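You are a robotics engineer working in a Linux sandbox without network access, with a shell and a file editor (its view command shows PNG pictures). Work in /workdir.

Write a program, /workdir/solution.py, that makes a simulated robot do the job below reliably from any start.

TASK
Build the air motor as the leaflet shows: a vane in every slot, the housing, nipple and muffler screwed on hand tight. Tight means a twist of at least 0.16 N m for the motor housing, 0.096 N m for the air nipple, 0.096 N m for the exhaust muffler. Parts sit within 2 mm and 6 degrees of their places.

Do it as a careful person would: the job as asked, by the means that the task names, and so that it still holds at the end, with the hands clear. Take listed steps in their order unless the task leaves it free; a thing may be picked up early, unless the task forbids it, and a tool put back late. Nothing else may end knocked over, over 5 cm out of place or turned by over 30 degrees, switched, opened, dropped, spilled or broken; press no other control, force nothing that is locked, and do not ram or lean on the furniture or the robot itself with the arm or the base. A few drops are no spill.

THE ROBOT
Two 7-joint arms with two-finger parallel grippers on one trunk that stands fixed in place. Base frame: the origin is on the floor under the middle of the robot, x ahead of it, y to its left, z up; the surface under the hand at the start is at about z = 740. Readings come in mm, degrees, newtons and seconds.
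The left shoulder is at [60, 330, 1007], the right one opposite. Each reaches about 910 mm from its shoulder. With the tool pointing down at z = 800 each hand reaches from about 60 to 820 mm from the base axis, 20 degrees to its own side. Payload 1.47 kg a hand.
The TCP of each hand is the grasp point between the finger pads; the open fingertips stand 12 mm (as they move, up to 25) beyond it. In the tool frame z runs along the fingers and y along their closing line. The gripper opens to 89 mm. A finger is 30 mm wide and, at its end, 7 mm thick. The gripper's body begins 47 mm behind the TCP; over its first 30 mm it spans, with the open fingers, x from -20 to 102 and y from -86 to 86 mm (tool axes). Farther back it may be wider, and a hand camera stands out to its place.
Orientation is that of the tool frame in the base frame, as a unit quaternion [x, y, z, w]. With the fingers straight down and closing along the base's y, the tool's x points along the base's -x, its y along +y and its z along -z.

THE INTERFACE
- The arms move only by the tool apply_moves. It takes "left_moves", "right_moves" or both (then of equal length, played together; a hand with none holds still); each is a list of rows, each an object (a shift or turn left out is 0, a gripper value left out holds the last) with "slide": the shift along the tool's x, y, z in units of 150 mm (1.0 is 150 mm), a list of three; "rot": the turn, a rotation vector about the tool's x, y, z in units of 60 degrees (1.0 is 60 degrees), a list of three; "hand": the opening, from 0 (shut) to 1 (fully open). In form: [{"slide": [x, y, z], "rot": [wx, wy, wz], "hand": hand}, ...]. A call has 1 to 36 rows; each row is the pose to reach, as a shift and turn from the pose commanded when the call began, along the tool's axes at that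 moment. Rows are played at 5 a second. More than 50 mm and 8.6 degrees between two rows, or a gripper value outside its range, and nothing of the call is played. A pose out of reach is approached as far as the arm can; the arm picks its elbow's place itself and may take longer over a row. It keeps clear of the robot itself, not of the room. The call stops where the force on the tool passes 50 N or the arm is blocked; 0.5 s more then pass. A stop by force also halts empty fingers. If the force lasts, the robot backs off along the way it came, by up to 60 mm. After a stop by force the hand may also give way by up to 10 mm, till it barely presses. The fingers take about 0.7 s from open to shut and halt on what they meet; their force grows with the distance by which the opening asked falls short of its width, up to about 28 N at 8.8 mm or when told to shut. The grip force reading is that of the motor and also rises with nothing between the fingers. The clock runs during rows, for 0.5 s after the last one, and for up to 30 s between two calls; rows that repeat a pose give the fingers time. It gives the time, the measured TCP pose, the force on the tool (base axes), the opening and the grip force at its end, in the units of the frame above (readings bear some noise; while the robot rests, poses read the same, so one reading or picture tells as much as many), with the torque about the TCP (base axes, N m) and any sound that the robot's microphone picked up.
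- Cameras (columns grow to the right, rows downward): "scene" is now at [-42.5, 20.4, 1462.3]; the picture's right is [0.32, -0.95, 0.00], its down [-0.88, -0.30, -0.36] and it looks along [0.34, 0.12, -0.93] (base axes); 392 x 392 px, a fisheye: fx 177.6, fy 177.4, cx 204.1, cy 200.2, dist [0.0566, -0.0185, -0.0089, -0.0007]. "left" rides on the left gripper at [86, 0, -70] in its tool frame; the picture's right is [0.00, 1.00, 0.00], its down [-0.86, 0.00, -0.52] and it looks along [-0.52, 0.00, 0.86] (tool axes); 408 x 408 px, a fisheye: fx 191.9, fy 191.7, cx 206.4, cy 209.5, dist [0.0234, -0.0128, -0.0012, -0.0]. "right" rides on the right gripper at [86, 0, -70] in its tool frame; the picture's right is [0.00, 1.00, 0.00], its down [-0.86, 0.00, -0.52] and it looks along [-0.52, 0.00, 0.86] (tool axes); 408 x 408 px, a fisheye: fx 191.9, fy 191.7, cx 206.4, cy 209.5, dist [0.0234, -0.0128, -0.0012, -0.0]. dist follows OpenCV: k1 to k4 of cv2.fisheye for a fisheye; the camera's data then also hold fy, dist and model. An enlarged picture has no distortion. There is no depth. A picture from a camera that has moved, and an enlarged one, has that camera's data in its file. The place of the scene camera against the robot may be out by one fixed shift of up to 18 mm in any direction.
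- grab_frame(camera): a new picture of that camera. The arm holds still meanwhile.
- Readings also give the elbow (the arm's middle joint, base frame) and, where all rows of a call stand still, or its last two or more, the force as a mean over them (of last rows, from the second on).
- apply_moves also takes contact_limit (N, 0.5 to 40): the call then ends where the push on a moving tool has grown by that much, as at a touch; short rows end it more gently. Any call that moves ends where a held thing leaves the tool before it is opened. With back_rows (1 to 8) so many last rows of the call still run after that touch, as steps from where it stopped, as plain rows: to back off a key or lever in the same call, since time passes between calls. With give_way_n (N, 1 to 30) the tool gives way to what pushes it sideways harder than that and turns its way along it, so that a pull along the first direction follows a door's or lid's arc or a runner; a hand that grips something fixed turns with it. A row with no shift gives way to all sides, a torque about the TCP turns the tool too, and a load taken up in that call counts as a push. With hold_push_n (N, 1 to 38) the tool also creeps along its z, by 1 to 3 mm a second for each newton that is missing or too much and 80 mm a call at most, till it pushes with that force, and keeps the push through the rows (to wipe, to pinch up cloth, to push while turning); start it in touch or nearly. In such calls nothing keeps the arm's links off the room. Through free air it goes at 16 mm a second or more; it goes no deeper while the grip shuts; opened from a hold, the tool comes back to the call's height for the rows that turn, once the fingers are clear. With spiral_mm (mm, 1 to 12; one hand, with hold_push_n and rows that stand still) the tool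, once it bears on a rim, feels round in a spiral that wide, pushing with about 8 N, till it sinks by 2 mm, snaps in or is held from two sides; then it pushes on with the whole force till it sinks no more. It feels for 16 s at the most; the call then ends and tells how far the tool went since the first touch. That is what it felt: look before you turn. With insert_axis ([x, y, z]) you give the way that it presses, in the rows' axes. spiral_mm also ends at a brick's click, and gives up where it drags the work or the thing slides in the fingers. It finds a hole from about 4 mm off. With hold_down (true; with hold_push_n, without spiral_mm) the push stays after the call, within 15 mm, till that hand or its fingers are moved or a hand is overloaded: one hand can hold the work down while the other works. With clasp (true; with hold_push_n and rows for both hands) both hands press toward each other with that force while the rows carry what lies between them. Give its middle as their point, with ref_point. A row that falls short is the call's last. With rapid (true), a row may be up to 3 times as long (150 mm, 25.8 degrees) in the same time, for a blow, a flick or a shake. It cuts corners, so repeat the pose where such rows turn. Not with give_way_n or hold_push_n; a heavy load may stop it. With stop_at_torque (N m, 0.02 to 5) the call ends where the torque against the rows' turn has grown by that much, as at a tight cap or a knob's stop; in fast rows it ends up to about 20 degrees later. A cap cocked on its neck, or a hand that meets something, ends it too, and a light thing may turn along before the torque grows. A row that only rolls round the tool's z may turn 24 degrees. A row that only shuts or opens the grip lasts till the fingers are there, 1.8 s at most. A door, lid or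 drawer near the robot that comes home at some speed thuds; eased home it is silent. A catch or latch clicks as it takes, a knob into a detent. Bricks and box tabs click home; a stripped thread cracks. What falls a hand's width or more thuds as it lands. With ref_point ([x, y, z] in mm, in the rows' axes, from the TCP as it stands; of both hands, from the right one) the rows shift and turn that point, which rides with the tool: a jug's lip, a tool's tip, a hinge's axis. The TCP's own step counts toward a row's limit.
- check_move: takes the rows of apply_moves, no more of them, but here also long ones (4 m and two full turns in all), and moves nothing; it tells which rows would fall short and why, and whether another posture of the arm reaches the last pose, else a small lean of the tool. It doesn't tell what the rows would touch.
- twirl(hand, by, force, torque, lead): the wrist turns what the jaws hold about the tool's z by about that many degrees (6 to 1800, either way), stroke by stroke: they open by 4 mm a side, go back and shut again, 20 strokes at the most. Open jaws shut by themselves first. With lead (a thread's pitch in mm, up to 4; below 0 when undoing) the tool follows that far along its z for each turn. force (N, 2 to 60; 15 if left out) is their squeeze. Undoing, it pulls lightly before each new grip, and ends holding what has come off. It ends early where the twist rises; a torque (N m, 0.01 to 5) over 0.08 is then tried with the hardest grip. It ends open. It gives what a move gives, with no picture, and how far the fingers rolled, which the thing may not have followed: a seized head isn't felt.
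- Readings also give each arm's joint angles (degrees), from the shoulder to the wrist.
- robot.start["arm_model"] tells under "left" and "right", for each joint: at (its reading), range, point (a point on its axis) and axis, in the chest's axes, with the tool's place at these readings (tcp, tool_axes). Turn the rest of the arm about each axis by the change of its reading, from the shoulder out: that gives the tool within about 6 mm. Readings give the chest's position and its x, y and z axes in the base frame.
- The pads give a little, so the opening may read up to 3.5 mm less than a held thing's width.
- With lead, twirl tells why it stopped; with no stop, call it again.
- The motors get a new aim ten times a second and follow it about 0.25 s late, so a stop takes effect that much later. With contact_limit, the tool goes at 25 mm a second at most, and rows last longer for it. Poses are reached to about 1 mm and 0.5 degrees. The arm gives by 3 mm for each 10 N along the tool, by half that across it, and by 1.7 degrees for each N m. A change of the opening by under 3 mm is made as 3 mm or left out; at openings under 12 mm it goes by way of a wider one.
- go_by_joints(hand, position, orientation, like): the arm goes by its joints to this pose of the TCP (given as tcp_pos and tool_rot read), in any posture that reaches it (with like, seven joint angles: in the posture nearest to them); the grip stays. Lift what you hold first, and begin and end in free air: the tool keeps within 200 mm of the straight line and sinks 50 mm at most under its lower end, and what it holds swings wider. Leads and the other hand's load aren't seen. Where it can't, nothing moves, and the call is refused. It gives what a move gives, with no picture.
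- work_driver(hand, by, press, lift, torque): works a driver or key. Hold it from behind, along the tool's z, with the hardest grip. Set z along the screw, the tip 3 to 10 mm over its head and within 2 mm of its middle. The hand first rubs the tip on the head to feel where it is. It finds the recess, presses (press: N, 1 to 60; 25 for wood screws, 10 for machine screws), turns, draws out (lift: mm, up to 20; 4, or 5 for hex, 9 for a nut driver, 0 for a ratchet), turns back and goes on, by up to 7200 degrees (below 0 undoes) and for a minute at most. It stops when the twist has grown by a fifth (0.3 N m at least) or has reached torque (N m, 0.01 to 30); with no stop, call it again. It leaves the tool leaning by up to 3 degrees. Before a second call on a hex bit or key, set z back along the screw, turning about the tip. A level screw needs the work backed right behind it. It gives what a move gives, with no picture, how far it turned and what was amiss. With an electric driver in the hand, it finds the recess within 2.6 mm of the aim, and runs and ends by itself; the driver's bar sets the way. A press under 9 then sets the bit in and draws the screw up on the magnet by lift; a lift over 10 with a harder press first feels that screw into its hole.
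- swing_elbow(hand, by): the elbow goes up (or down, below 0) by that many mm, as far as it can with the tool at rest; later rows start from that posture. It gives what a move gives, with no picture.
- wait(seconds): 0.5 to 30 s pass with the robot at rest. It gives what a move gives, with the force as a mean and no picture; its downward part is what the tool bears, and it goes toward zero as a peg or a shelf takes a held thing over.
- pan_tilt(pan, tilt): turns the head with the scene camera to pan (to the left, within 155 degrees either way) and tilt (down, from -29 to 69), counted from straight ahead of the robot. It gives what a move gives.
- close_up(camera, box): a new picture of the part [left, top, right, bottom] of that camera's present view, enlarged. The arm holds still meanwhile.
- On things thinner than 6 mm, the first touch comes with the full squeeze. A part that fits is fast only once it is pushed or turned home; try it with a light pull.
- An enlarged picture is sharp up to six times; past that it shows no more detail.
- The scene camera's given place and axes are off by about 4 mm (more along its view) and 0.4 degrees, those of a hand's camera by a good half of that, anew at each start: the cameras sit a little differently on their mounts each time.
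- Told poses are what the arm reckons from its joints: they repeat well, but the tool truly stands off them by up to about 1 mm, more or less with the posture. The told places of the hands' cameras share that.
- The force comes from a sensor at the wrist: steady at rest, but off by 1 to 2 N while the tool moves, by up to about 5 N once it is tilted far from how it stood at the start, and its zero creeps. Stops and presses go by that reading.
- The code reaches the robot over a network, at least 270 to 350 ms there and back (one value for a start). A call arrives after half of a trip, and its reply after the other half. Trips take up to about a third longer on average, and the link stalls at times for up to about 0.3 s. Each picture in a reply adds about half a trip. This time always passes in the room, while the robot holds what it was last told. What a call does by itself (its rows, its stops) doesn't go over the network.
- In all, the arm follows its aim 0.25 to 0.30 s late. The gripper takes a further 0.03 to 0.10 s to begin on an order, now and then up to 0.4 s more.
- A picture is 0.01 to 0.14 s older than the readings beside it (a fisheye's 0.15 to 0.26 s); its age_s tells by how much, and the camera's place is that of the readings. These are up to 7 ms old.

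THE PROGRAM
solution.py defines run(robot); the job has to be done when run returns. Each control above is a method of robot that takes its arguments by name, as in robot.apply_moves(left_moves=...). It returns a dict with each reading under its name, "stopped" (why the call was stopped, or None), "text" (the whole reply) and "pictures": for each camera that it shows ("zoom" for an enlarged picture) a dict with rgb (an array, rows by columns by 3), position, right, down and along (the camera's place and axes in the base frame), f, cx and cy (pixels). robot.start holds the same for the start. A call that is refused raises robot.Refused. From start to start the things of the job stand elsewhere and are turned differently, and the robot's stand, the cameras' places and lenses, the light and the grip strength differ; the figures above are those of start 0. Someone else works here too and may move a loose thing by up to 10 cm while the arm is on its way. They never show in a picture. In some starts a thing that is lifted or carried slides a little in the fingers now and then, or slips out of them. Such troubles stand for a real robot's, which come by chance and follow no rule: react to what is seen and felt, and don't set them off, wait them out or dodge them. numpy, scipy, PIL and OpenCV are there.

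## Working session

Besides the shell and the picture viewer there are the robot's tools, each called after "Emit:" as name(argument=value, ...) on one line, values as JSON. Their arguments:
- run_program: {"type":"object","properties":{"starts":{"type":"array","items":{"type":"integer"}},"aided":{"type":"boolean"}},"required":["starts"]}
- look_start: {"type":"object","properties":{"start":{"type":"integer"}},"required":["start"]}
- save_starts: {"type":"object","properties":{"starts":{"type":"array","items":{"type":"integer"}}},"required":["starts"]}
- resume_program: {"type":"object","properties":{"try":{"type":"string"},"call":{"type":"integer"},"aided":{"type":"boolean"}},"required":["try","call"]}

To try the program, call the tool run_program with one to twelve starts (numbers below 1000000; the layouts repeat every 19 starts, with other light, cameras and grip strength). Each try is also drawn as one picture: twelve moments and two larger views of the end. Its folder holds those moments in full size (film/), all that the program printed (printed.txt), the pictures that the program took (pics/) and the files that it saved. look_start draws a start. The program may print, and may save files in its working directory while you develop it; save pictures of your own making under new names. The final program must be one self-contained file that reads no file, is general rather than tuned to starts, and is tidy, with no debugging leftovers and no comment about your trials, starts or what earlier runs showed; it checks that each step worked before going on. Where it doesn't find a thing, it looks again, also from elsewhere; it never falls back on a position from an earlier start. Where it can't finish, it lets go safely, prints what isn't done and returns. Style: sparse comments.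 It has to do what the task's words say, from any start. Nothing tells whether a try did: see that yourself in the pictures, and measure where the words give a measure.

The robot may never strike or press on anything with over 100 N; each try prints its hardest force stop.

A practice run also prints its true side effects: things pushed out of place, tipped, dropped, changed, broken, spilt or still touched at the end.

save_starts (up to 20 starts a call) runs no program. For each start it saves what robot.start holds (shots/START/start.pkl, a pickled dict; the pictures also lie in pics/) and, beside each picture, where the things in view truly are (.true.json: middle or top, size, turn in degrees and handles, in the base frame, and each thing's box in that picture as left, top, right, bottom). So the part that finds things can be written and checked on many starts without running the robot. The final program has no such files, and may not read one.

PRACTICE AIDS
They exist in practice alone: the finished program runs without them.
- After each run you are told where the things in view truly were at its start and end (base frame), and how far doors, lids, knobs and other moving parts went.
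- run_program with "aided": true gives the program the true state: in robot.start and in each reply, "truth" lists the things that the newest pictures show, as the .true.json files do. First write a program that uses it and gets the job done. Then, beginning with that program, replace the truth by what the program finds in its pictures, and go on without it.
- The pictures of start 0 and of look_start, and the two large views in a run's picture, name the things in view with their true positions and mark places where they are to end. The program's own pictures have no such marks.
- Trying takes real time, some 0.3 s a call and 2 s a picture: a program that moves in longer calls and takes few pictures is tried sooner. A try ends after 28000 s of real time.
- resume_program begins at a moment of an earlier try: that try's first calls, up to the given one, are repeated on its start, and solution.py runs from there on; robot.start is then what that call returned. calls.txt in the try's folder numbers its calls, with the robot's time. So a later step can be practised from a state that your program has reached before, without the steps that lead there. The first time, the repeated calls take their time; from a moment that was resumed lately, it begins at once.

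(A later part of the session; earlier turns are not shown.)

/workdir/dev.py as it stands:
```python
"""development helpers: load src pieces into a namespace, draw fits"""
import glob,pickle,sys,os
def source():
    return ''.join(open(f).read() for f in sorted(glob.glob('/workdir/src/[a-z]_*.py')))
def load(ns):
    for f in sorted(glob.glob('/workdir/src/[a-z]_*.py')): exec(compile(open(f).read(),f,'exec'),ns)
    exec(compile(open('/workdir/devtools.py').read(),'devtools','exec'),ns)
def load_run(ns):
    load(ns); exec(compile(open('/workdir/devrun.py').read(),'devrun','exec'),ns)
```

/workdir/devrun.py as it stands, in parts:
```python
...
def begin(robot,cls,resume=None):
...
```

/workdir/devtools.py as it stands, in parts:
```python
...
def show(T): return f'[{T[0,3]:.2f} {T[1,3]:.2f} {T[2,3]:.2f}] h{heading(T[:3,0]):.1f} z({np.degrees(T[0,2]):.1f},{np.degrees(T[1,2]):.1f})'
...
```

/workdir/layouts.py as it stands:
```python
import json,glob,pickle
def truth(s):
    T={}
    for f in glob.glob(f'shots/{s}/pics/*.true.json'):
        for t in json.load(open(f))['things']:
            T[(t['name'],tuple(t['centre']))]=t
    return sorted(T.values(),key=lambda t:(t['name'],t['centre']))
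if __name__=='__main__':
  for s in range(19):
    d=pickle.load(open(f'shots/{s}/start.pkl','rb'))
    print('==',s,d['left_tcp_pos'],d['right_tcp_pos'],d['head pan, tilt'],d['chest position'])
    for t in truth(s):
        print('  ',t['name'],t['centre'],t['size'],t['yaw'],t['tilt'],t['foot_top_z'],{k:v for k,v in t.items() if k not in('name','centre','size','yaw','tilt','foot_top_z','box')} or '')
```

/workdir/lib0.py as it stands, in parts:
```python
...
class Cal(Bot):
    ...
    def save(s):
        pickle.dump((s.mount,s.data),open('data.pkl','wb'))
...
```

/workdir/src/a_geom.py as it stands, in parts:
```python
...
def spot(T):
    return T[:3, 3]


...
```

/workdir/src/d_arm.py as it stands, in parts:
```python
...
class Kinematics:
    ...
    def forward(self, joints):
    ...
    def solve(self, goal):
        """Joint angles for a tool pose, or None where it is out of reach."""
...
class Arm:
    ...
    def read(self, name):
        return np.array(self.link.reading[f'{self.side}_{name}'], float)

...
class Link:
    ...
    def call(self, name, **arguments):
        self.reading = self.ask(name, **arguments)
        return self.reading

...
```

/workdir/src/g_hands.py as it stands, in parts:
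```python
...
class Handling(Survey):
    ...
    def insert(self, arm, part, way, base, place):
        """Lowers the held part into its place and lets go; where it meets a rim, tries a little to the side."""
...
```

```bash
cd /workdir && grep -n -E "^\[(24[0-9]|25[0-9]|26[0-9]|27[0-2]) " runs/033_start7/log.txt | cut -c1-420; echo; grep -E "^\[(39[0-9]|40[0-9]|41[0-2]) " runs/033_start7/log.txt | cut -c1-420; echo;  grep -E "^\[(26[4-9]|27[0-7]|429|43[0-5]) " runs/033_start6/log.txt | cut -c1-420; cat fake.py; python3 -c "
import pickle
s=pickle.load(open('/workdir/runs/033_start7/state191.pkl','rb'))['start']
print(s['arm_model']['left']['range'],s['arm_model']['right']['range'])"
```

```text
156:[241 447s] inspect vane 0.91 [463.12 128.97 740.28] h141.1 z(36.0,44.6) seed [487.71 153.83 748.48]
157:[244 466s] see vane 0.88 [463.96 129.74 740.20] h141.4 z(35.8,44.8) d [ 0.84  0.78 -0.08] r [1.9 1.5 0.3]
158:[246 470s] down off [ 0.29 -0.52 -0.11] [-0.   0.1 -0.1] F [-0.3 -0.7 -0.3] 
159:[249 477s] drag [ 0. 35.  0.] [-0.5 -1.4  3.3]
160:[254 485s] confirm vane 0.91 [481.52 187.84 743.96] h-36.6 z(-33.8,-46.0) d [ 8.7  12.53  3.96] r [ 83.  -24.6 -31.9]
161:[263 504s] inspect vane 0.88 [483.06 188.18 741.58] h-36.7 z(-34.1,-46.0) seed [481.52 187.84 743.96]
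162:[263 504s] plan vane left [465.38 178.85 767.32] h143.5 z(-9.3,7.5) [494.48 122.98 768.87] h-60.0 z(6.0,-10.3)
163:[266 525s] SHORT left [465.38 178.85 807.32] h143.5 z(-9.3,7.5) [439.40 189.10 890.90] h36.6 z(5.4,3.6) [  77.    82.6 -106.4  116.  -103.2  -94.8  175.3] t: 524.6
172:[269 529s] TROUBLE the robot refused: it found no way there; nothing moved
173:[270 530s] plan vane left [465.38 178.85 767.32] h143.5 z(-9.3,7.5) [482.79 125.94 769.01] h-149.9 z(-10.6,-5.5)
174:[272 539s] SHORT left [465.38 178.85 807.32] h143.5 z(-9.3,7.5) [355.60 359.90 962.60] h72.2 z(3.1,8.0) [  64.1   77.2 -122.4  133.3 -121.2  -94.7  175.5] t: 538.6

[395 833s] inspect vane 0.92 [518.63 82.81 741.92] h179.7 z(0.3,57.3) seed [519.62 117.47 744.22]
[395 833s] plan vane left [510.27 100.70 768.04] h-0.2 z(44.6,-0.3) [485.93 137.80 768.18] h-60.0 z(22.3,-38.6)
[398 855s] see vane 0.93 [519.25 120.09 741.38] h179.6 z(-0.5,-57.3) d [ 0.42  1.68 -0.48] r [-1.2  1.3 -0.2]
[400 859s] down off [ 0.16 -0.5  -0.35] [ 0.1 -0.1 -0. ] F [ 0.  -0.2  0.1] 
[402 862s] touch off [ 0.26 -0.4  -1.75] [ 0.1 -0.2 -0. ] F [-1.1  0.2  4.5] 
[404 865s] grip off [ 0.06  0.5  -0.75] [ 0.1 -0.3  0.2] F [0.1 0.6 4.4] 35.6 
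[407 877s] SHORT left [485.67 138.24 802.23] h-60.0 z(22.8,-39.5) [496.10 123.70 892.60] h120.7 z(-23.5,38.5) [   4.5   86.3  102.2   56.3  -90.   154.1 -175.7] t: 877.2
[410 882s] TROUBLE the robot refused: it found no way there; nothing moved
[412 885s] SHORT left [486.02 140.43 805.90] h-11.8 z(34.4,-30.5) [308.00 435.00 995.40] h121.1 z(-23.6,38.4) [ -59.8   94.6  122.   123.7  -40.9  168.5 -141.8] t: 885.0

[264 517s] see vane 0.60 [469.95 256.56 743.88] h-0.2 z(-0.0,0.1) d [ 10.03 -19.03   3.89] r [-0.1 -0.  -0.2]
[264 517s] TROUBLE the vane has moved
[266 521s] plan vane left [478.93 256.62 796.03] h-0.2 z(0.0,-0.1) [556.15 7.84 836.06] h-74.8 z(0.0,-0.1)
[269 525s] see vane 0.54 [469.98 256.61 743.86] h-0.7 z(-0.0,0.1) d [ 10.06 -18.97   3.87] r [ 0.1  0.  -0.5]
[271 530s] down off [ 0.24 -0.08 -0.01] [ 0.1 -0.2 -0.1] F [0.2 0.1 0. ] 
[272 531s] grip off [ 0.24 -0.08  0.09] [ 0.1 -0.2 -0.1] F [0.  0.2 0. ] 2.8 
[274 538s] SHORT left [556.32 7.20 889.05] h-74.9 z(0.1,-0.3) [557.10 4.50 896.80] h-75.0 z(0.2,-0.5) [-11.8  43.8  61.4  90.2 -40.   70.1 -18.2] t: 537.6
[277 544s] TROUBLE the robot refused: it found no way there; nothing moved
[429 829s] see vane 0.90 [382.54 -28.75 740.00] h-151.5 z(-0.0,0.1) d [-0.47 -0.16  0.  ] r [-0.1 -0.   1.4]
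[431 834s] down off [-0.43  0.12  0.26] [ 0.2 -0.2  0.4] F [0.  0.1 0.4] 
[432 835s] grip off [-0.33  0.22  0.36] [ 0.2 -0.2  0.4] F [0.  0.1 0.4] 2.8 
[435 845s] SHORT right [556.66 7.43 888.82] h-73.5 z(0.2,0.4) [498.20 -6.70 920.70] h15.8 z(-0.1,0.2) [  56.3   67.5  -74.1   46.7 -116.7  -94.6  175.8] t: 845.1
"""offline cell built from the truth"""
import dev; dev.load(globals())
from layouts import truth
LAY={0:(670,-20),1:(520,-70),2:(620,-20),3:(720,-70),4:(570,130),5:(570,130),6:(570,30),7:(620,130),8:(520,30),9:(620,-70),10:(670,130),11:(570,80),12:(520,-20),13:(620,30),14:(520,80),16:(520,80),15:(620,80),17:(620,-20),18:(670,80)}
ST=dict(enumerate([(150,1),(76,3),(120,-10),(148,2),(82,-8),(69,6),(136,-16),(138,-1),(102,6),(152,-10),(124,1),(144,3),(121,-7),(101,-10),(94,8),(146,-2),(96,8),(85,0),(138,-6)]))
class R: pass
def cell_of(s,cls=None):
    r=R(); r.start=pickle.load(open(f'/workdir/shots/{s}/start.pkl','rb')); c=(cls or Cell)(r); x,y=LAY[s]
    c.centre=np.array([x,y,740.]); c.things=[Thing(MANIFOLD,shift(x,y,740)@turn(Z*90)),Thing(LEAFLET,shift(x+ST[s][0],y+240,740)@turn(Z*ST[s][1])),Thing(LEAFLET_BACK,shift(x+106,y-240,740))]
    for rack,T in((VANE_RACK,shift(x-110,y+245,740)),(BEARING_RACK,shift(x+10,y-255.5,740))):
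        r_=Thing(rack,T); c.things+=[r_]+[Thing(sh,T@p,r_) for sh,p in RACK_PLACES[rack]]
    N={'motor housing':HOUSING,'end plate':PLATE,'cylinder liner':LINER,'exhaust muffler':MUFFLER,'slotted rotor':ROTOR,'air nipple':NIPPLE}
    for t in truth(s):
        sh=N.get(t['name'])
        if sh and not c.all(sh):
            if t['tilt']<5: T=shift(*t['centre'][:2],740)@turn(Z*(t['yaw']+180))
            else: T=shift(*t['centre'][:2],740+(37.6 if sh is ROTOR else 8.5))@turn(Z*t['yaw'])@turn(X*t['tilt'])@shift(z=-sh.height/2)
            c.things.append(Thing(sh,T))
    return c
def cell_from(state):
    st=pickle.load(open('/workdir/runs/'+state,'rb')); r=R(); r.start=st['start']; c=Job(r); c.centre=st['centre']
    c.things=[Thing(globals()[n],L) for n,L,_,_ in st['things']]; objs=c.things+c.arms
    for t,(_,_,k,extra) in zip(c.things,st['things']): t.carrier=objs[k] if k is not None else None; vars(t).update(extra)
    return c
[[-175.0, 175.0], [-116.0, 118.0], [-175.0, 175.0], [-3.0, 181.0], [-175.0, 175.0], [-95.0, 178.0], [-175.0, 175.0]] [[-175.0, 175.0], [-116.0, 118.0], [-175.0, 175.0], [-3.0, 181.0], [-175.0, 175.0], [-95.0, 178.0], [-175.0, 175.0]]
```

```bash
cd /workdir && cat solution.py; cat runs/034*/printed.txt | cut -c1-500 | head -40; sed -n 255,270p runs/033_start7/calls.txt | cut -c1-200
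```

```text
import sys,os; sys.path.insert(0,'/workdir')
import dev; dev.load_run(globals())
def rows_of(arm,poses):
    return [{'slide':(spot(inv(arm.aimed)@T)/150).tolist(),'rot':(turn_of(inv(arm.aimed)@T)/60).tolist()} for T in poses]
def run(robot):
    c=begin(robot,Job,'033_start7/state191.pkl'); a=c.arms[0]; a.aimed=a.tool
    print(show(a.tool),a.read('joint angles'),a.kinematics.solve(a.tool))
    goal=pose((465.38,178.85,807.32))@turn((7.5*-1,-9.3*1,0))@aim(-36.5); goal=pose((465.38,178.85,887.32),(turn((7.5,9.3,0))@aim(-36.5))[:3,:3]); print(show(goal),a.kinematics.solve(goal))
    up=shift(z=60)@a.tool
    rows=[up]+a.route(up,goal); print(len(rows))
    r=robot.check_move(left_moves=rows_of(a,rows[:36])); print({k:v for k,v in r.items() if k not in('pictures','text')}); print(r['text'][:900])
    for k in (len(rows)//2,):
        r=robot.check_move(left_moves=rows_of(a,rows[::4]+rows[-1:])); print(r['text'][:900])
    r=robot.check_move(left_moves=rows_of(a,[up])); print(r['text'][:600]); print({k:v for k,v in r.items() if k not in('pictures','text')})
    a.move(up)
    for p,yaw in(((465,179,900),60),((465,179,900),0),((465,179,900),-15),((556,7,900),-20),((556,7,900),100),((650,-80,900),200),((650,-80,900),260),((400,400,900),280),((400,400,900),300)):
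        g=pose(p)@aim(yaw); a.move(g,rest=2); print(p,yaw,a.is_at(g),a.read('joint angles'),a.kinematics.solve(g))
[600.00 117.10 878.10] h-150.5 z(-0.1,0.1) [  37.3   27.3  -18.8   96.9   10.1   57.7 -135.4] [  21.53   26.03   -0.     97.03   -0.03   57.1  -128.9 ]
[465.38 178.85 887.32] h143.6 z(-9.2,7.4) [ 21.78   7.     0.35 120.52  -3.84  63.98 167.65]
40
{'stopped': None, 'left hand would fall short': 'row 25, 26, 27, 28, 29, 30, 31, 32, 33, 34, 35 (row 25: joint 7 at its end (1 is at the shoulder); short by 1.0 mm and 83.0 degrees; another posture of the arm reaches the last pose)'}
left hand would fall short: row 25, 26, 27, 28, 29, 30, 31, 32, 33, 34, 35 (row 25: joint 7 at its end (1 is at the shoulder); short by 1.0 mm and 83.0 degrees; another posture of the arm reaches the last pose)
left hand would fall short: row 7, 8, 9, 10 (row 7: joint 7 at its end (1 is at the shoulder); short by 4.0 mm and 83.0 degrees; another posture of the arm reaches the last pose)
every row is in reach
{'stopped': None, 'every row is in reach': ''}
(465, 179, 900) 60 True [ 41.7  -2.3 -21.1 131.2  -0.8  50.8 -99.1] [ 20.46  -2.24  -0.01 131.15  -0.    51.09 -99.52]
(465, 179, 900) 0 True [  41.6   -2.4  -21.2  131.2   -0.8   51.1 -159. ] [  20.46   -2.24   -0.01  131.16   -0.     51.09 -159.53]
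(465, 179, 900) -15 True [  41.6   -2.6  -21.1  131.5   -1.2   50.6 -173.4] [  20.46   -2.24   -0.01  131.16   -0.     51.09 -174.53]
(556, 7, 900) -20 True [  47.9   28.   -18.3   92.     9.7   61.6 -172.7] [  33.07   26.73   -0.     92.24    0.     61.03 -166.91]
(556, 7, 900) 100 True [ 64.8  32.9 -40.3  91.5  22.9  64.1 -61. ] [ 33.07  26.74  -0.    92.22   0.    61.04 -46.91]
(650, -80, 900) 200 False [ 41.4  70.7 -41.   20.7  38.5  93.2  40.7] None
(650, -80, 900) 260 False [ 38.2  66.2 -14.7  25.9  13.3  88.3  70.9] None
(400, 400, 900) 280 True [ 29.5 -23.8 -40.  146.5 -19.   53.7 103.3] [-11.63 -18.73  -0.01 147.55  -0.01  51.18  88.38]
(400, 400, 900) 300 True [ 25.  -22.7 -35.6 146.9 -16.2  53.1 121.6] [-11.63 -18.73  -0.01 147.55  -0.01  51.18 108.39]
255 494.6 s apply_moves
256 496.7 s apply_moves
257 497.0 s close_up
258 498.2 s apply_moves
259 500.6 s apply_moves
260 500.9 s close_up
261 502.1 s apply_moves
262 504.0 s apply_moves
263 504.3 s close_up
264 519.0 s apply_moves
265 523.5 s apply_moves
266 524.6 s apply_moves
267 525.6 s apply_moves
268 528.8 s apply_moves
269 530.4 s apply_moves
270 536.5 s apply_moves
```

```bash
cd /workdir && awk -F'[][ ]' '$2>=463' runs/033_start0/log.txt | cut -c1-190 | head -70; cat mont.py; ls runs/033_start0 | grep -v "^o[0-9]" | head -30
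```

```text
[463 898s] see end plate 0.75 [669.43 -20.54 809.91] h89.4 z(-0.1,0.2) d [-0.14  0.03 70.1 ] r [-0.2  0.1 -0.6]
[463 898s] SEAT end plate 70.1 70.0
[463 898s] ===== 11 second bearing
[463 898s] STATE 
[463 898s] plan bearing right [680.25 -288.62 793.01] h-135.1 z(-0.0,-0.0) [669.32 -20.40 850.03] h-135.0 z(0.2,-0.0)
[467 915s] see bearing 0.91 [680.53 -288.94 764.00] h-0.1 z(-0.0,-0.0) d [  0.27 -13.82  24.01] r [ 0. -0. -0.]
[470 921s] touch off [ 0.27 -0.26  0.45] [-0.   0.1  0.1] F [ 0.5 -0.3  1.5] stopped in row 7 (right hand): the force on the tool changed by as much as was asked; the commanded pose now lies
[474 928s] down off [ 0.17 -0.16  0.03] [ 0.  -0.1 -0.2] F [ 0.9 -0.3  1. ] 
[476 930s] grip off [-0.33  0.74  0.13] [ 0.  -0.1 -0.2] F [ 0.8 -0.3  1.2] 25.5 
[477 932s] DROP bearing 0.66
[479 932s] INJECT 32
[479 942s] TROUBLE the right arm stopped on its way: INJECTED drop
[486 950s] confirm bearing 0.55 [670.36 -85.18 766.55] h151.5 z(-1.5,11.4) d [-1.81  5.41 26.55] r [ -5.9  14.6 150.3]
[495 963s] inspect bearing 0.48 [670.04 -85.76 757.69] h49.4 z(5.7,-3.8) seed [670.36 -85.18 766.55]
[499 970s] confirm bearing 0.56 [670.53 -85.51 761.50] h-107.2 z(-18.1,6.6) d [-1.65  5.08 21.5 ] r [  12.6  -19.  -105.8]
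[506 981s] confirm bearing 0.55 [670.33 -85.82 763.11] h-112.5 z(-13.7,14.6) d [-1.84  4.77 23.11] r [   3.6  -23.8 -109.7]
[514 996s] confirm bearing 0.59 [669.54 -83.15 765.15] h-110.9 z(-12.7,8.3) d [-2.64  7.45 25.15] r [   6.8  -16.7 -109.7]
[518 1002s] confirm bearing 0.51 [668.30 -84.99 762.29] h-61.3 z(-17.9,-5.0) d [-3.87  5.61 22.29] r [ 14.3 -13.8 -60. ]
[529 1021s] confirm bearing 0.55 [667.90 -83.66 762.26] h-159.1 z(-6.9,16.1) d [-4.28  6.93 22.26] r [   5.6  -24.5 -157.5]
[533 1027s] confirm bearing 0.58 [672.37 -85.06 762.57] h-68.0 z(-50.4,-20.1) d [ 0.19  5.53 22.57] r [ 62.  -42.5 -58.3]
[536 1033s] TROUBLE the bearing is not to be seen
[545 1045s] inspect bearing 0.32 [679.99 -293.63 757.11] h-179.0 z(-1.9,35.6) seed [ 680.25 -288.62  769.99]
[549 1054s] confirm bearing 0.55 [670.14 -84.77 771.11] h151.0 z(-3.5,9.7) d [-2.04  5.82 31.11] r [ -8.   11.6 150. ]
[558 1068s] inspect bearing 0.46 [669.55 -86.90 758.69] h149.2 z(10.8,13.1) seed [670.14 -84.77 771.11]
[562 1076s] confirm bearing 0.55 [670.41 -85.73 763.10] h-110.9 z(-17.3,8.6) d [-1.77  4.87 23.1 ] r [  11.2  -20.3 -109.3]
[571 1090s] inspect bearing 0.44 [670.44 -86.10 756.09] h-159.7 z(-7.4,0.5) seed [670.41 -85.73 763.1 ]
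[578 1103s] confirm bearing 0.56 [669.13 -84.30 766.69] h-158.6 z(-9.9,12.2) d [-3.04  6.29 26.69] r [  10.8  -19.7 -157.9]
[586 1118s] confirm bearing 0.60 [668.23 -83.51 765.16] h-159.5 z(-6.7,12.8) d [-3.94  7.08 25.16] r [   6.2  -19.7 -158.6]
[590 1124s] confirm bearing 0.53 [666.02 -85.47 768.15] h-86.8 z(-25.1,-6.7) d [-6.16  5.12 28.15] r [ 25.5 -15.4 -86.4]
[601 1144s] confirm bearing 0.58 [667.31 -82.87 762.40] h-159.3 z(-8.9,14.8) d [-4.87  7.72 22.4 ] r [   8.8  -23.1 -158.1]
[605 1150s] confirm bearing 0.58 [667.09 -87.05 769.25] h-87.6 z(-26.6,-7.5) d [-5.08  3.54 29.25] r [ 27.8 -15.8 -87.3]
[608 1156s] TROUBLE the bearing is not to be seen
import sys
from PIL import Image, ImageDraw
def mont(files,out='/workdir/pics/v.png',cols=4,size=408,rot=0):
    rows=(len(files)+cols-1)//cols
    W=Image.new('RGB',(size*cols,size*rows))
    for i,f in enumerate(files):
        im=(Image.open(f) if isinstance(f,str) else Image.fromarray(f)).convert('RGB').rotate(rot)
        k=size/max(im.size); im=im.resize((int(im.size[0]*k),int(im.size[1]*k)),Image.LANCZOS)
        if isinstance(f,str): ImageDraw.Draw(im).text((2,2),f.split('/')[-1],fill=(255,255,0))
        W.paste(im,(size*(i%cols),size*(i//cols)))
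    W.save(out)
if __name__=='__main__':
    a=sys.argv[1:]; kw={}
    while '=' in a[0]:
        k,v=a.pop(0).split('='); kw[k]=v if k=='out' else int(v)
    mont(a,**kw)
calls.txt
film
film.png
log.txt
pics
printed.txt
solution.py
state0.pkl
state108.pkl
state151.pkl
state234.pkl
state262.pkl
state282.pkl
state302.pkl
state325.pkl
state348.pkl
state387.pkl
state463.pkl
state48.pkl
views.pkl
```

```bash
cd /workdir/runs/033_start0 && ls o48* o49* o50* o51[0-9]* && python3 ../../mont.py cols=4 size=380 o48[2-6].jpg o499.jpg o506.jpg o514.jpg o533.jpg o590.jpg; ls film
```

```text
o485.jpg
o486.jpg
o495.jpg
o498.jpg
o499.jpg
o502.jpg
o505.jpg
o506.jpg
o510.jpg
o513.jpg
o514.jpg
o517.jpg
o518.jpg
00_0s.png
01_38s.png
02_76s.png
03_131s.png
04_195s.png
05_276s.png
06_398s.png
07_548s.png
08_714s.png
09_883s.png
10_1033s.png
11_1162s.png
```

View /workdir/pics/v.png

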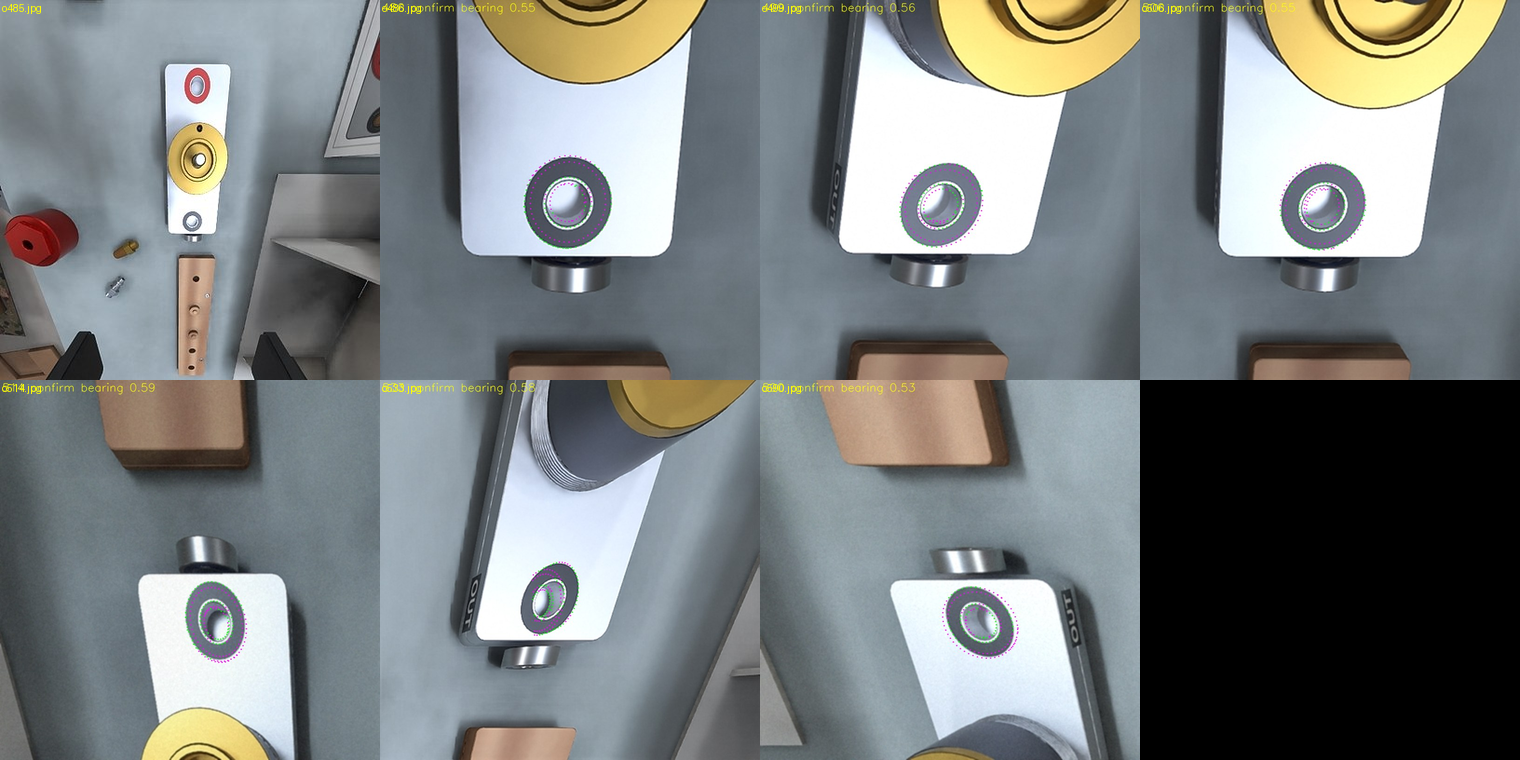

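```bash
cd /workdir && awk -F'[][ ]' '$2>=593 && $2<=1000' runs/033_start2/log.txt | grep -v -E "see (manifold|rotor)|align|STATE" | cut -c1-150 | head -110
```

```text
[593 1187s] see vane 0.85 [631.21 -10.40 774.19] h44.0 z(-0.9,-0.3) d [ 7.38 13.22  7.29] r [ 0.4 -0.5  0.1]
[593 1187s] SEAT vane 7.29 7.6
[593 1187s] ===== 8 vane 5
[593 1187s] plan vane left [501.78 170.89 796.03] h-179.8 z(0.0,-0.0) [614.50 1.62 841.02] h103.8 z(0.3,-0.1)
[596 1199s] see vane 0.89 [510.76 171.04 743.90] h0.2 z(0.1,-0.3) d [ -0.03 -53.88   3.91] r [ 0.3  0.1 -0.1]
[598 1203s] down off [-0.1   0.19 -0.34] [ 0.1 -0.2 -0.3] F [-0.2 -0.2  0.2] 
[599 1204s] grip off [-0.    0.09 -0.14] [ 0.1 -0.2 -0.3] F [-0.2 -0.2  0.1] 2.7 
[600 1206s] DROP vane 0.29
[602 1206s] INJECT 13
[602 1212s] TROUBLE the left arm stopped on its way: INJECTED drop
[609 1218s] confirm vane 0.92 [550.87 153.07 745.89] h54.8 z(45.6,-31.8) d [-12.65   6.39   5.89] r [69.1 36.9 45.6]
[618 1238s] inspect vane 0.90 [552.36 154.24 741.13] h59.1 z(49.2,-29.4) seed [550.87 153.07 745.89]
[618 1238s] plan vane left [570.09 149.02 768.16] h-120.7 z(-20.1,-33.4) [488.19 -16.06 768.79] h-60.0 z(19.5,-33.7)
[621 1257s] see vane 0.89 [583.04 135.96 741.62] h58.9 z(-49.0,29.6) d [ 0.11 -0.02  0.62] r [-0.5 -1.4 -0.3]
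[623 1261s] down off [ 0.42 -0.26  0.07] [ 0.2 -0.   0.1] F [-0.1  0.1  0.3] 
[625 1265s] touch off [ 0.42 -0.26 -0.73] [ 0.1 -0.3  0.2] F [0.2 0.6 3.8] 
[627 1268s] grip off [ 1.52 -0.26  0.07] [-0.1 -0.3  0.1] F [1.7 0.2 5.6] 35.7 
[630 1274s] slid 0.64 0.7
[630 1274s] held vane 0.70 [506.62 -11.66 776.23] h119.8 z(-49.7,-28.4) d [0.01 0.03 0.51] r [-0.  -2.3  0.2]
[632 1279s] lower off [-0.19  0.17  3.36] [-0.2  0.2  0.2] F [-0.2  0.4  0.7] -0.73 stopped in row 12 (left hand): the force on the tool changed by as
[639 1292s] confirm vane 0.85 [504.63 -12.16 739.69] h-60.0 z(-49.6,-26.2) d [19.41  9.19 -0.31] r [ 65.  -47.6 -43.4]
[648 1312s] inspect vane 0.78 [473.58 -28.94 740.73] h120.0 z(49.6,28.7) seed [504.63 -12.16 739.69]
[651 1331s] see vane 0.86 [474.12 -29.05 741.04] h119.9 z(49.7,28.5) d [ 0.55 -0.11  0.31] r [-7.1 -3.7 -0.2]
[653 1335s] down off [ 0.07  0.49 -0.15] [0.2 0.1 0. ] F [-0.4  0.8  0. ] 
[656 1342s] drag [ 0. 35.  0.] [-0.1 -0.3  3.5]
[662 1354s] confirm vane 0.91 [505.16 18.69 748.45] h-57.7 z(-48.4,-29.6) d [16.16  9.47  8.45] r [ 71.2 -45.2 -42.8]
[671 1374s] inspect vane 0.89 [506.69 20.23 740.66] h-59.6 z(-49.4,-29.0) seed [505.16  18.69 748.45]
[674 1393s] see vane 0.86 [507.05 20.41 741.03] h-59.6 z(-49.4,-29.0) d [0.35 0.18 0.37] r [ 3.   0.8 -0. ]
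[676 1397s] down off [-0.4  -0.49 -0.45] [ 0.2  0.  -0.1] F [-0.5 -0.3  0.1] 
[680 1405s] drag [ 0. 35.  0.] [-0.6 -1.3  4.4]
[685 1413s] confirm vane 0.91 [505.67 51.02 747.73] h-59.3 z(-49.2,-28.3) d [17.42  9.97  7.73] r [ 71.3 -46.1 -44.4]
[694 1432s] inspect vane 0.85 [507.20 52.17 741.10] h-61.1 z(-50.2,-27.7) seed [505.67  51.02 747.73]
[694 1432s] plan vane left [490.22 46.42 768.50] h-60.8 z(17.5,-32.2) [489.04 -17.23 769.34] h-59.7 z(18.1,-31.9)
[697 1456s] see vane 0.80 [507.19 52.29 741.72] h-61.2 z(-50.3,-27.5) d [-0.01  0.11  0.62] r [ 0.4 -0.8 -0.2]
[699 1460s] down off [ 0.42  0.5  -0.04] [ 0.1 -0.2  0.2] F [-0.4 -0.5  0.1] 
[701 1464s] touch off [ 0.62  0.4  -0.84] [ 0.1 -0.3  0. ] F [-1.   0.6  4.7] 
[703 1467s] grip off [-0.58 -0.5  -0.04] [-0.1 -0.5 -0.2] F [-1.8 -0.8  5.7] 35.7 
[706 1472s] slid 0.69 0.67
[706 1472s] held vane 0.69 [505.21 -11.49 776.10] h-59.9 z(-49.6,-28.7) d [-0.17  0.25 -0.04] r [ 0.1 -0.7 -0.1]
[708 1477s] lower off [0.16 0.08 3.26] [ 0.1 -0.2  0.2] F [-0.4 -0.2  0.8] -0.68 stopped in row 13 (left hand): the force on the tool changed by as mu
[715 1490s] confirm vane 0.85 [474.92 -29.24 740.88] h120.2 z(47.6,30.0) d [-10.55  -8.15   0.88] r [36.  83.5 90.6]
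[724 1509s] inspect vane 0.82 [474.58 -28.18 740.50] h119.7 z(49.8,28.2) seed [474.92 -29.24 740.88]
[724 1509s] plan vane left [500.83 -14.69 770.72] h-149.1 z(-23.9,-11.2) [472.05 -21.27 781.97] h-178.6 z(28.6,2.1)
[728 1532s] see vane 0.87 [475.87 -28.43 740.66] h120.2 z(49.5,28.7) d [ 1.29 -0.25  0.16] r [-0.5 -0.2  0.5]
[730 1536s] down off [-0.19  0.08 -0.27] [ 0.1 -0.   0.1] F [-0.1 -0.6 -0.2] 
[732 1540s] touch off [ 0.31 -0.12 -1.07] [-0.   0.  -0.1] F [-1.1 -0.6  3.2] 
[734 1542s] grip off [ 1.01 -0.22 -1.17] [-0.1 -0.  -0.1] F [ 0.7 -1.6  3.4] 10.3 
[737 1549s] slid 0.81 0.83
[737 1549s] held vane 0.81 [481.23 -19.74 775.44] h92.4 z(29.1,0.3) d [-0.07 -0.19  0.18] r [ 0.   0.6 -0.2]
[739 1554s] lower off [ 0.43 -0.26  4.89] [-0.2 -0.2 -0. ] F [-0.3 -0.3  0.1] 0.92 stopped in row 12 (left hand): the force on the tool changed by as 
[746 1567s] confirm vane 0.87 [479.54 -17.57 747.00] h98.7 z(54.6,7.2) d [-14.76  -0.49   7.  ] r [57.2 60.6 85.7]
[755 1588s] inspect vane 0.79 [480.17 -18.63 740.96] h93.9 z(57.2,3.9) seed [479.54 -17.57 747.  ]
[759 1613s] see vane 0.88 [482.27 -18.81 740.42] h94.9 z(57.1,4.9) d [ 2.1  -0.18 -0.54] r [ 0.1 -0.9  1. ]
[761 1617s] down off [ 0.12 -0.28  0.36] [ 0.2 -0.3  0. ] F [-0.4 -0.4 -0.2] 
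[764 1624s] drag [ 0. 35.  0.] [ 0.  -0.9  2. ]
[769 1631s] confirm vane 0.93 [480.03 12.08 750.27] h92.7 z(57.1,3.1) d [-17.24  -1.85  10.27] r [61.2 71.  69.2]
[778 1653s] inspect vane 0.90 [482.23 12.97 741.20] h93.6 z(57.2,3.6) seed [480.03  12.08 750.27]
[778 1653s] TROUBLE no hand can bring the vane to its place
[782 1668s] confirm vane 0.94 [515.94 13.44 753.53] h-87.6 z(-57.0,-2.7) d [19.84  0.49 13.53] r [ 70.4 -73.  -61.6]
[791 1688s] inspect vane 0.90 [517.49 15.75 741.71] h-85.4 z(-57.1,-4.5) seed [515.94  13.44 753.53]
[791 1688s] plan vane right [487.35 13.86 771.25] h-174.9 z(27.5,1.3) [461.65 -20.57 770.85] h1.0 z(49.6,0.9)
[795 1713s] see vane 0.75 [514.20 15.18 742.32] h-87.0 z(-57.2,-3.0) d [-3.29 -0.57  0.61] r [ 0.8 -0.4 -1.6]
[797 1717s] down off [-0.81  0.59 -0.22] [-0.  -0.1  0.2] F [-0.2  1.   0.1] 
[801 1724s] touch off [-0.21  0.69 -2.52] [0.1 0.4 0.2] F [-1.4  0.1  3.9] 
[803 1726s] grip off [-0.41  1.49 -2.62] [0.4 0.  0.2] F [-0.5  2.4  3.3] 10.3 
[807 1739s] slid 0.73 0.7
[807 1739s] held vane 0.73 [488.66 -20.27 774.10] h91.0 z(3.1,1.2) d [-1.38  0.25 -0.08] r [-0.4 -2.8 -1. ]
[809 1744s] lower off [-0.04  0.28  0.07] [-0.  0.  0.] F [-0.1  0.9  0.1] -3.93 
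[815 1756s] confirm vane 0.86 [481.04 -18.25 747.63] h92.9 z(56.7,2.1) d [-15.66  -0.1    7.63] r [66.  62.7 78.5]
[824 1777s] inspect vane 0.78 [517.98 -18.62 741.01] h-89.2 z(-57.1,-0.7) seed [481.04 -18.25 747.63]
[824 1777s] plan vane right [489.74 -18.70 772.42] h-178.9 z(24.3,-0.2) [461.64 -20.34 770.85] h0.6 z(49.6,0.5)
[827 1796s] see vane 0.87 [515.21 -19.00 742.62] h-89.0 z(-57.3,-1.0) d [-2.78 -0.38  1.61] r [ 0.1 -3.7  0.2]
[829 1801s] down off [0.2  0.09 0.13] [-0.2 -0.   0.1] F [0.4 0.8 0.2] 
[832 1806s] grip off [ 0.4  -0.21 -3.87] [-0.   0.1  0. ] F [-0.1  0.4  1.3] 10.3 
[836 1818s] slid 0.62 0.68
[836 1818s] held vane 0.68 [491.45 -19.88 771.48] h90.0 z(1.2,-1.0) d [-2.25 -0.15  2.83] r [ 0.2 -1.3  1.2]
[838 1823s] lower off [0.32 0.07 4.67] [ 0.  -0.4 -0.2] F [0.  0.9 0.4] 0.87 stopped in row 12 (right hand): the force on the tool changed by as much 
[844 1834s] confirm vane 0.00 [505.34 -154.41 740.00] h108.3 z(0.0,0.0) d [ 23.4   5.2 -66. ] r [  0.    0.  108.3]
[845 1834s] confirm vane 0.74 [489.82 -19.56 736.13] h-88.5 z(0.5,-0.5) d [-0.68  0.49 -3.87] r [  0.    0.8 -88.5]
[846 1834s] confirm vane 0.00 [485.68 192.76 744.33] h88.0 z(-1.8,-49.6) d [-25.45  21.91  -9.67] r [ 45.7 -47.3  79.1]
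[847 1834s] confirm vane 0.00 [606.23 -140.92 754.54] h-8.8 z(-8.3,-53.2) d [-19.53  32.13   0.54] r [69.9 -5.4 -7.7]
[856 1876s] inspect vane 0.80 [490.36 -18.85 739.44] h-87.8 z(-0.0,0.2) seed [489.82 -19.56 736.13]
[856 1876s] plan vane right [490.02 -9.85 792.14] h92.2 z(0.0,-0.0) [614.50 1.62 841.02] h103.8 z(0.3,-0.1)
[859 1890s] see vane 0.87 [490.29 -18.51 740.00] h-89.1 z(0.0,0.0) d [-0.08  0.34  0.  ] r [-0.   0.  -1.2]
[861 1894s] down off [ 0.05  0.61 -0.05] [-0.1 -0.1 -0. ] F [0.1 0.8 0.2] 
[862 1896s] grip off [0.05 0.61 0.05] [-0.1 -0.1 -0. ] F [0.2 0.5 0.2] 2.7 
[865 1900s] held vane 0.54 [616.43 -6.87 836.69] h-76.0 z(-0.5,0.7) d [-0.3  -0.    0.14] r [ 0.  -0.7  0. ]
[872 1911s] lower off [0.03 0.29 0.2 ] [-0.1  0.3  0.1] F [-0.1  0.6  0.7] 20.3 
[877 1914s] see vane 0.82 [616.49 -5.08 774.12] h-76.1 z(-0.1,-0.3) d [-7.23 13.31  7.64] r [ 0.4  0.2 -0.1]
[877 1914s] SEAT vane 7.64 7.6
[877 1914s] ===== 9 vane 6
[877 1914s] plan vane left [519.93 134.97 796.04] h-179.8 z(0.0,-0.0) [641.76 -26.20 835.87] h164.0 z(0.3,-0.1)
[881 1926s] see vane 0.83 [510.62 134.75 743.92] h0.2 z(-0.1,-0.2) d [ -0.32 -90.17   3.92] r [ 0.2 -0.1 -0.1]
[883 1930s] down off [ 0.03 -0.22  0.34] [-0.3  0.1 -0.4] F [-0.1 -0.6  0. ] 
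[884 1932s] grip off [ 0.13 -0.32  0.44] [-0.3  0.1 -0.4] F [-0.1 -0.7  0. ] 2.7 
[887 1937s] held vane 0.58 [634.16 -23.73 836.18] h-15.7 z(-0.5,-0.0) d [-0.37  0.01  0.09] r [ 0. -0.  0.]
[893 1946s] lower off [ 0.   -0.09  0.73] [-0.1 -0.1 -0. ] F [-0.2 -0.7  1.3] 15.81 
[898 1950s] see vane 0.00 [633.91 -24.43 774.01] h-16.3 z(-0.3,-0.0) d [14.2 -0.   7.6] r [0. 0. 0.]
[898 1950s] SEAT vane None 7.6
[904 1961s] see vane 0.82 [632.27 -24.11 781.49] h-18.6 z(-0.3,-0.1) d [14.16 -0.26 15.48] r [ 0.1 -0.  -1.7]
[904 1961s] SEAT vane 15.48 7.6
[907 1961s] see vane 0.79 [632.78 -23.31 785.79] h-16.5 z(-0.5,-0.1) d [14.43  0.67 19.77] r [ 0.1 -0.2  0.3]
[907 1961s] SEAT vane 19.77 7.6
[907 1961s] TROUBLE the vane is not on its seat
[917 1976s] inspect vane 0.00 [632.43 -23.88 779.61] h-16.8 z(-0.3,0.0) seed [632.43 -23.88 779.61]
[921 1989s] confirm vane 0.00 [598.72 -168.77 743.21] h90.0 z(0.0,-36.8) d [-27.3    4.94 -10.79] r [ 31.3 -31.3  86. ]
[922 1989s] confirm vane 0.63 [619.56 -15.92 822.77] h-68.6 z(-8.0,28.3) d [-12.78   7.96  82.77] r [-20.8 -25.3 -67.6]
[923 1989s] confirm vane 0.00 [598.72 -341.98 740.00] h-93.3 z(0.0,0.0) d [-27.3  -7.8 -14. ] r [ -0.   -0.  -93.3]
[932 2023s] inspect vane 0.00 [619.56 -15.92 822.77] h-68.6 z(-8.0,28.3) seed [619.56 -15.92 822.77]
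[936 2037s] confirm vane 0.00 [605.98 -139.93 755.50] h0.0 z(0.0,-57.3) d [-20.8  33.4   1.5] r [90.  0.  0.]
```

```bash
cd /workdir/runs/033_start2 && ls o88* o89* o90* o91* && python3 ../../mont.py cols=4 size=380 o887.jpg o889.jpg o892.jpg o898.jpg o904.jpg o907.jpg o922.jpg film/11*; cp /workdir/pics/v.png /workdir/pics/v1.png;  python3 ../../mont.py cols=1 size=1200 o917.jpg; python3 -c "
from PIL import Image
Image.open('/workdir/pics/v.png').crop((0,0,1200,410)).save('/workdir/pics/v2.png')"; tail -5 printed.txt | cut -c1-600
```

```text
o881.jpg
o887.jpg
o888.jpg
o889.jpg
o891.jpg
o892.jpg
o896.jpg
o897.jpg
o898.jpg
o902.jpg
o903.jpg
o904.jpg
o905.jpg
o906.jpg
o907.jpg
o917.jpg
Not done: vane 6 and all after it (the vane is not to be seen).
steps 9 troubles 31
```

View /workdir/pics/v1.png

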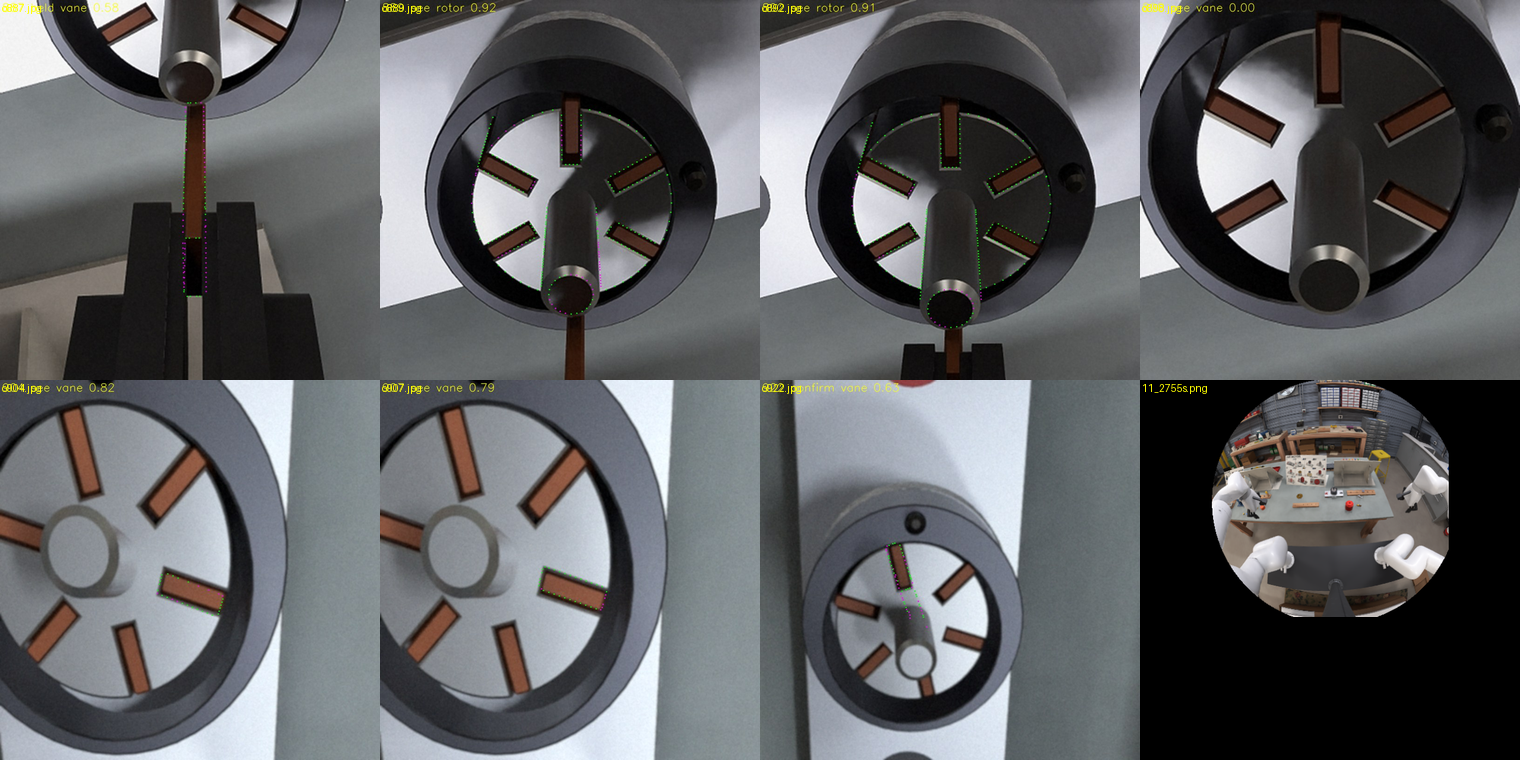

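View /workdir/pics/v2.png

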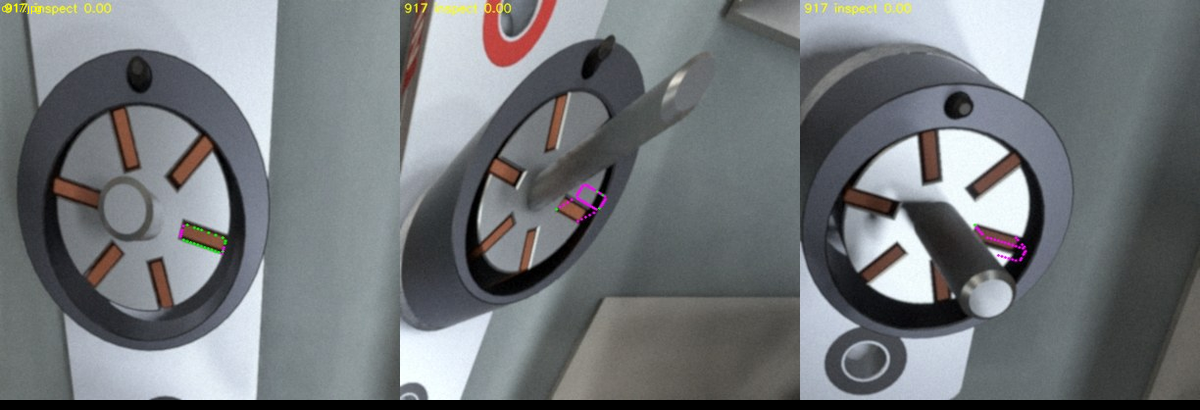

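```bash
cd /workdir && sed -n 272,279p runs/033_start6/calls.txt && cat > solution.py <<'E'
import sys,os; sys.path.insert(0,'/workdir')
import dev; dev.load_run(globals())
def gbj(robot,c,a,T,like=None):
    kw={} if like is None else {'like':list(map(float,like))}
    try:
        c.link.call('go_by_joints',hand=a.side,position=spot(T).tolist(),orientation=Rotation.from_matrix(T[:3,:3]).as_quat().tolist(),**kw); a.aimed=a.tool
        print('ok',show(a.tool),a.read('joint angles'),c.link.reading['t']); return True
    except Trouble as t: print(t); return False
def run(robot):
    c=begin(robot,Job,'033_start6/state261.pkl'); a=c.arms[0]
    for x in c.arms: x.aimed=x.tool; print(show(x.tool),x.read('joint angles'),x.read('elbow'),x.opening)
    q=a.kinematics.solve(a.home); print(q)
    if gbj(robot,c,a,a.home,q): return
    q0=a.read('joint angles')
    for t in np.linspace(0,1,6): print(t,show(a.kinematics.forward(q0+t*(q-q0))[0]))
    r=c.link.call('swing_elbow',hand='left',by=200); a.aimed=a.tool; print(r['text'][:200],a.read('joint angles'))
    if gbj(robot,c,a,a.home,q): return
    q0=a.read('joint angles')
    for t in np.linspace(0,1,6)[1:]:
        j=q0+t*(q-q0); gbj(robot,c,a,a.kinematics.forward(j)[0],j)
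E
```

```text
272 531.0 s apply_moves
273 532.7 s apply_moves
274 537.6 s apply_moves
275 539.3 s apply_moves
276 543.8 s apply_moves
277 545.4 s apply_moves
278 546.7 s apply_moves
279 551.1 s apply_moves
```

Emit:
resume_program(try="033_start6", call=276)

```text
start 6: the program ran to its end; ended at 551 s after 8 calls; force stops 0; side effects: motor vane4 is still touched; picture: runs/035_start6/film.png
truly, at the start (base frame, mm): motor bearing middle [580.0, -183.0, 768.0], turned -90.0 degrees; motor bearing middle [580.0, -239.0, 768.0], turned -90.0 degrees; cylinder liner middle [376.0, 255.0, 758.0], turned 8.0 degrees; slotted rotor middle [493.0, -354.0, 780.0], turned 168.0 degrees; rotor vane middle [460.0, 365.0, 762.0], turned 0.0 degrees; rotor vane middle [460.0, 329.0, 762.0], turned 0.0 degrees; rotor vane middle [460.0, 293.0, 762.0], turned 0.0 degrees; rotor vane middle [460.0, 257.0, 762.0], turned 0.0 degrees; rotor vane middle [460.0, 221.0, 762.0], turned 0.0 degrees; rotor vane middle [460.0, 185.0, 762.0], turned 0.0 degrees; end plate middle [608.0, 179.0, 747.0], turned 160.0 degrees; motor housing middle [443.0, 43.0, 774.0], turned 91.0 degrees; air nipple middle [485.0, -38.0, 748.0], turned -92.0 degrees; exhaust muffler middle [490.0, -262.0, 748.0], turned -165.0 degrees; motor manifold middle [570.0, 30.0, 777.0], turned -90.0 degrees; motor leaflet middle [815.0, 274.0, 873.0], turned -106.0 degrees
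truly, at the end (base frame, mm): motor bearing middle [550.0, 30.0, 770.0], turned 90.0 degrees; motor bearing middle [580.0, -239.0, 768.0], turned -90.0 degrees; cylinder liner middle [551.0, 31.0, 792.0], turned -89.0 degrees; slotted rotor middle [550.0, 31.0, 806.0], turned -165.0 degrees; rotor vane middle [536.0, 34.0, 792.0], turned 165.0 degrees; rotor vane middle [540.0, 20.0, 792.0], turned -135.0 degrees; end plate middle [608.0, 179.0, 747.0], turned 160.0 degrees; motor housing middle [443.0, 43.0, 774.0], turned 91.0 degrees; air nipple middle [483.0, -38.0, 748.0], turned -91.0 degrees; exhaust muffler middle [490.0, -262.0, 748.0], turned -165.0 degrees; filter lid middle [445.0, 700.0, 754.0], turned -90.0 degrees; filter element middle [445.0, 780.0, 751.0], turned -90.0 degrees; acorn nut middle [515.0, 735.0, 750.0], turned -90.0 degrees; oil dipstick middle [585.0, 682.0, 785.0], turned -90.0 degrees
[299.80 450.30 1000.00] h-75.0 z(0.1,-0.5) [-129.1   75.9  135.   142.1  -44.4  103.   -50.5] [ -85.   567.  1113.9] 2.8
[302.10 -451.80 998.80] h90.2 z(-0.0,0.2) [ 23.3 -54.1 -35.8 145.  -28.2  84.1 -86.6] [-122.9 -442.1 1213.1] 58.0
[ -26.54  -42.39   -0.02  147.11   -0.01   75.28 -116.53]
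the robot refused: it found no way there; nothing moved
0.0 [299.57 450.86 1000.08] h-75.0 z(0.1,-0.4)
0.2 [273.08 378.67 882.80] h-94.8 z(-30.8,0.0)
0.4 [217.83 386.31 831.87] h-97.0 z(-46.0,4.4)
0.6000000000000001 [208.48 430.48 843.47] h-91.5 z(-46.6,4.3)
0.8 [249.44 459.22 902.74] h-86.0 z(-32.1,4.4)
1.0 [300.00 450.00 1000.00] h-90.0 z(0.0,0.0)
t: 546.1
left_tcp_pos: [299.5, 450.0, 1000.2]
left_tool_rot: [0.793, -0.609, 0.003, 0.004]
left_ft_force: [0.1, 0.2, 0.0]
left_ft_torque: [-0.04, 0.03, 0.01]
left_opening: 2.8
left_grasp_force: 25.0
l [-174.9   47.1  155.8  146.3  -17.2   78.7  -83.4]
the robot refused: it found no way there; nothing moved
ok [285.60 404.40 885.90] h-82.2 z(-21.7,-14.7) [-139.9   33.   120.   146.   -17.2   79.3  -86.5] 548.4
ok [238.40 407.90 825.90] h-81.8 z(-36.3,-12.6) [-115.8   11.8   93.8  146.7  -10.8   77.3  -96.3] 550.0
the robot refused: it found no way there; nothing moved
the robot refused: it found no way there; nothing moved
the robot refused: it found no way there; nothing moved
```

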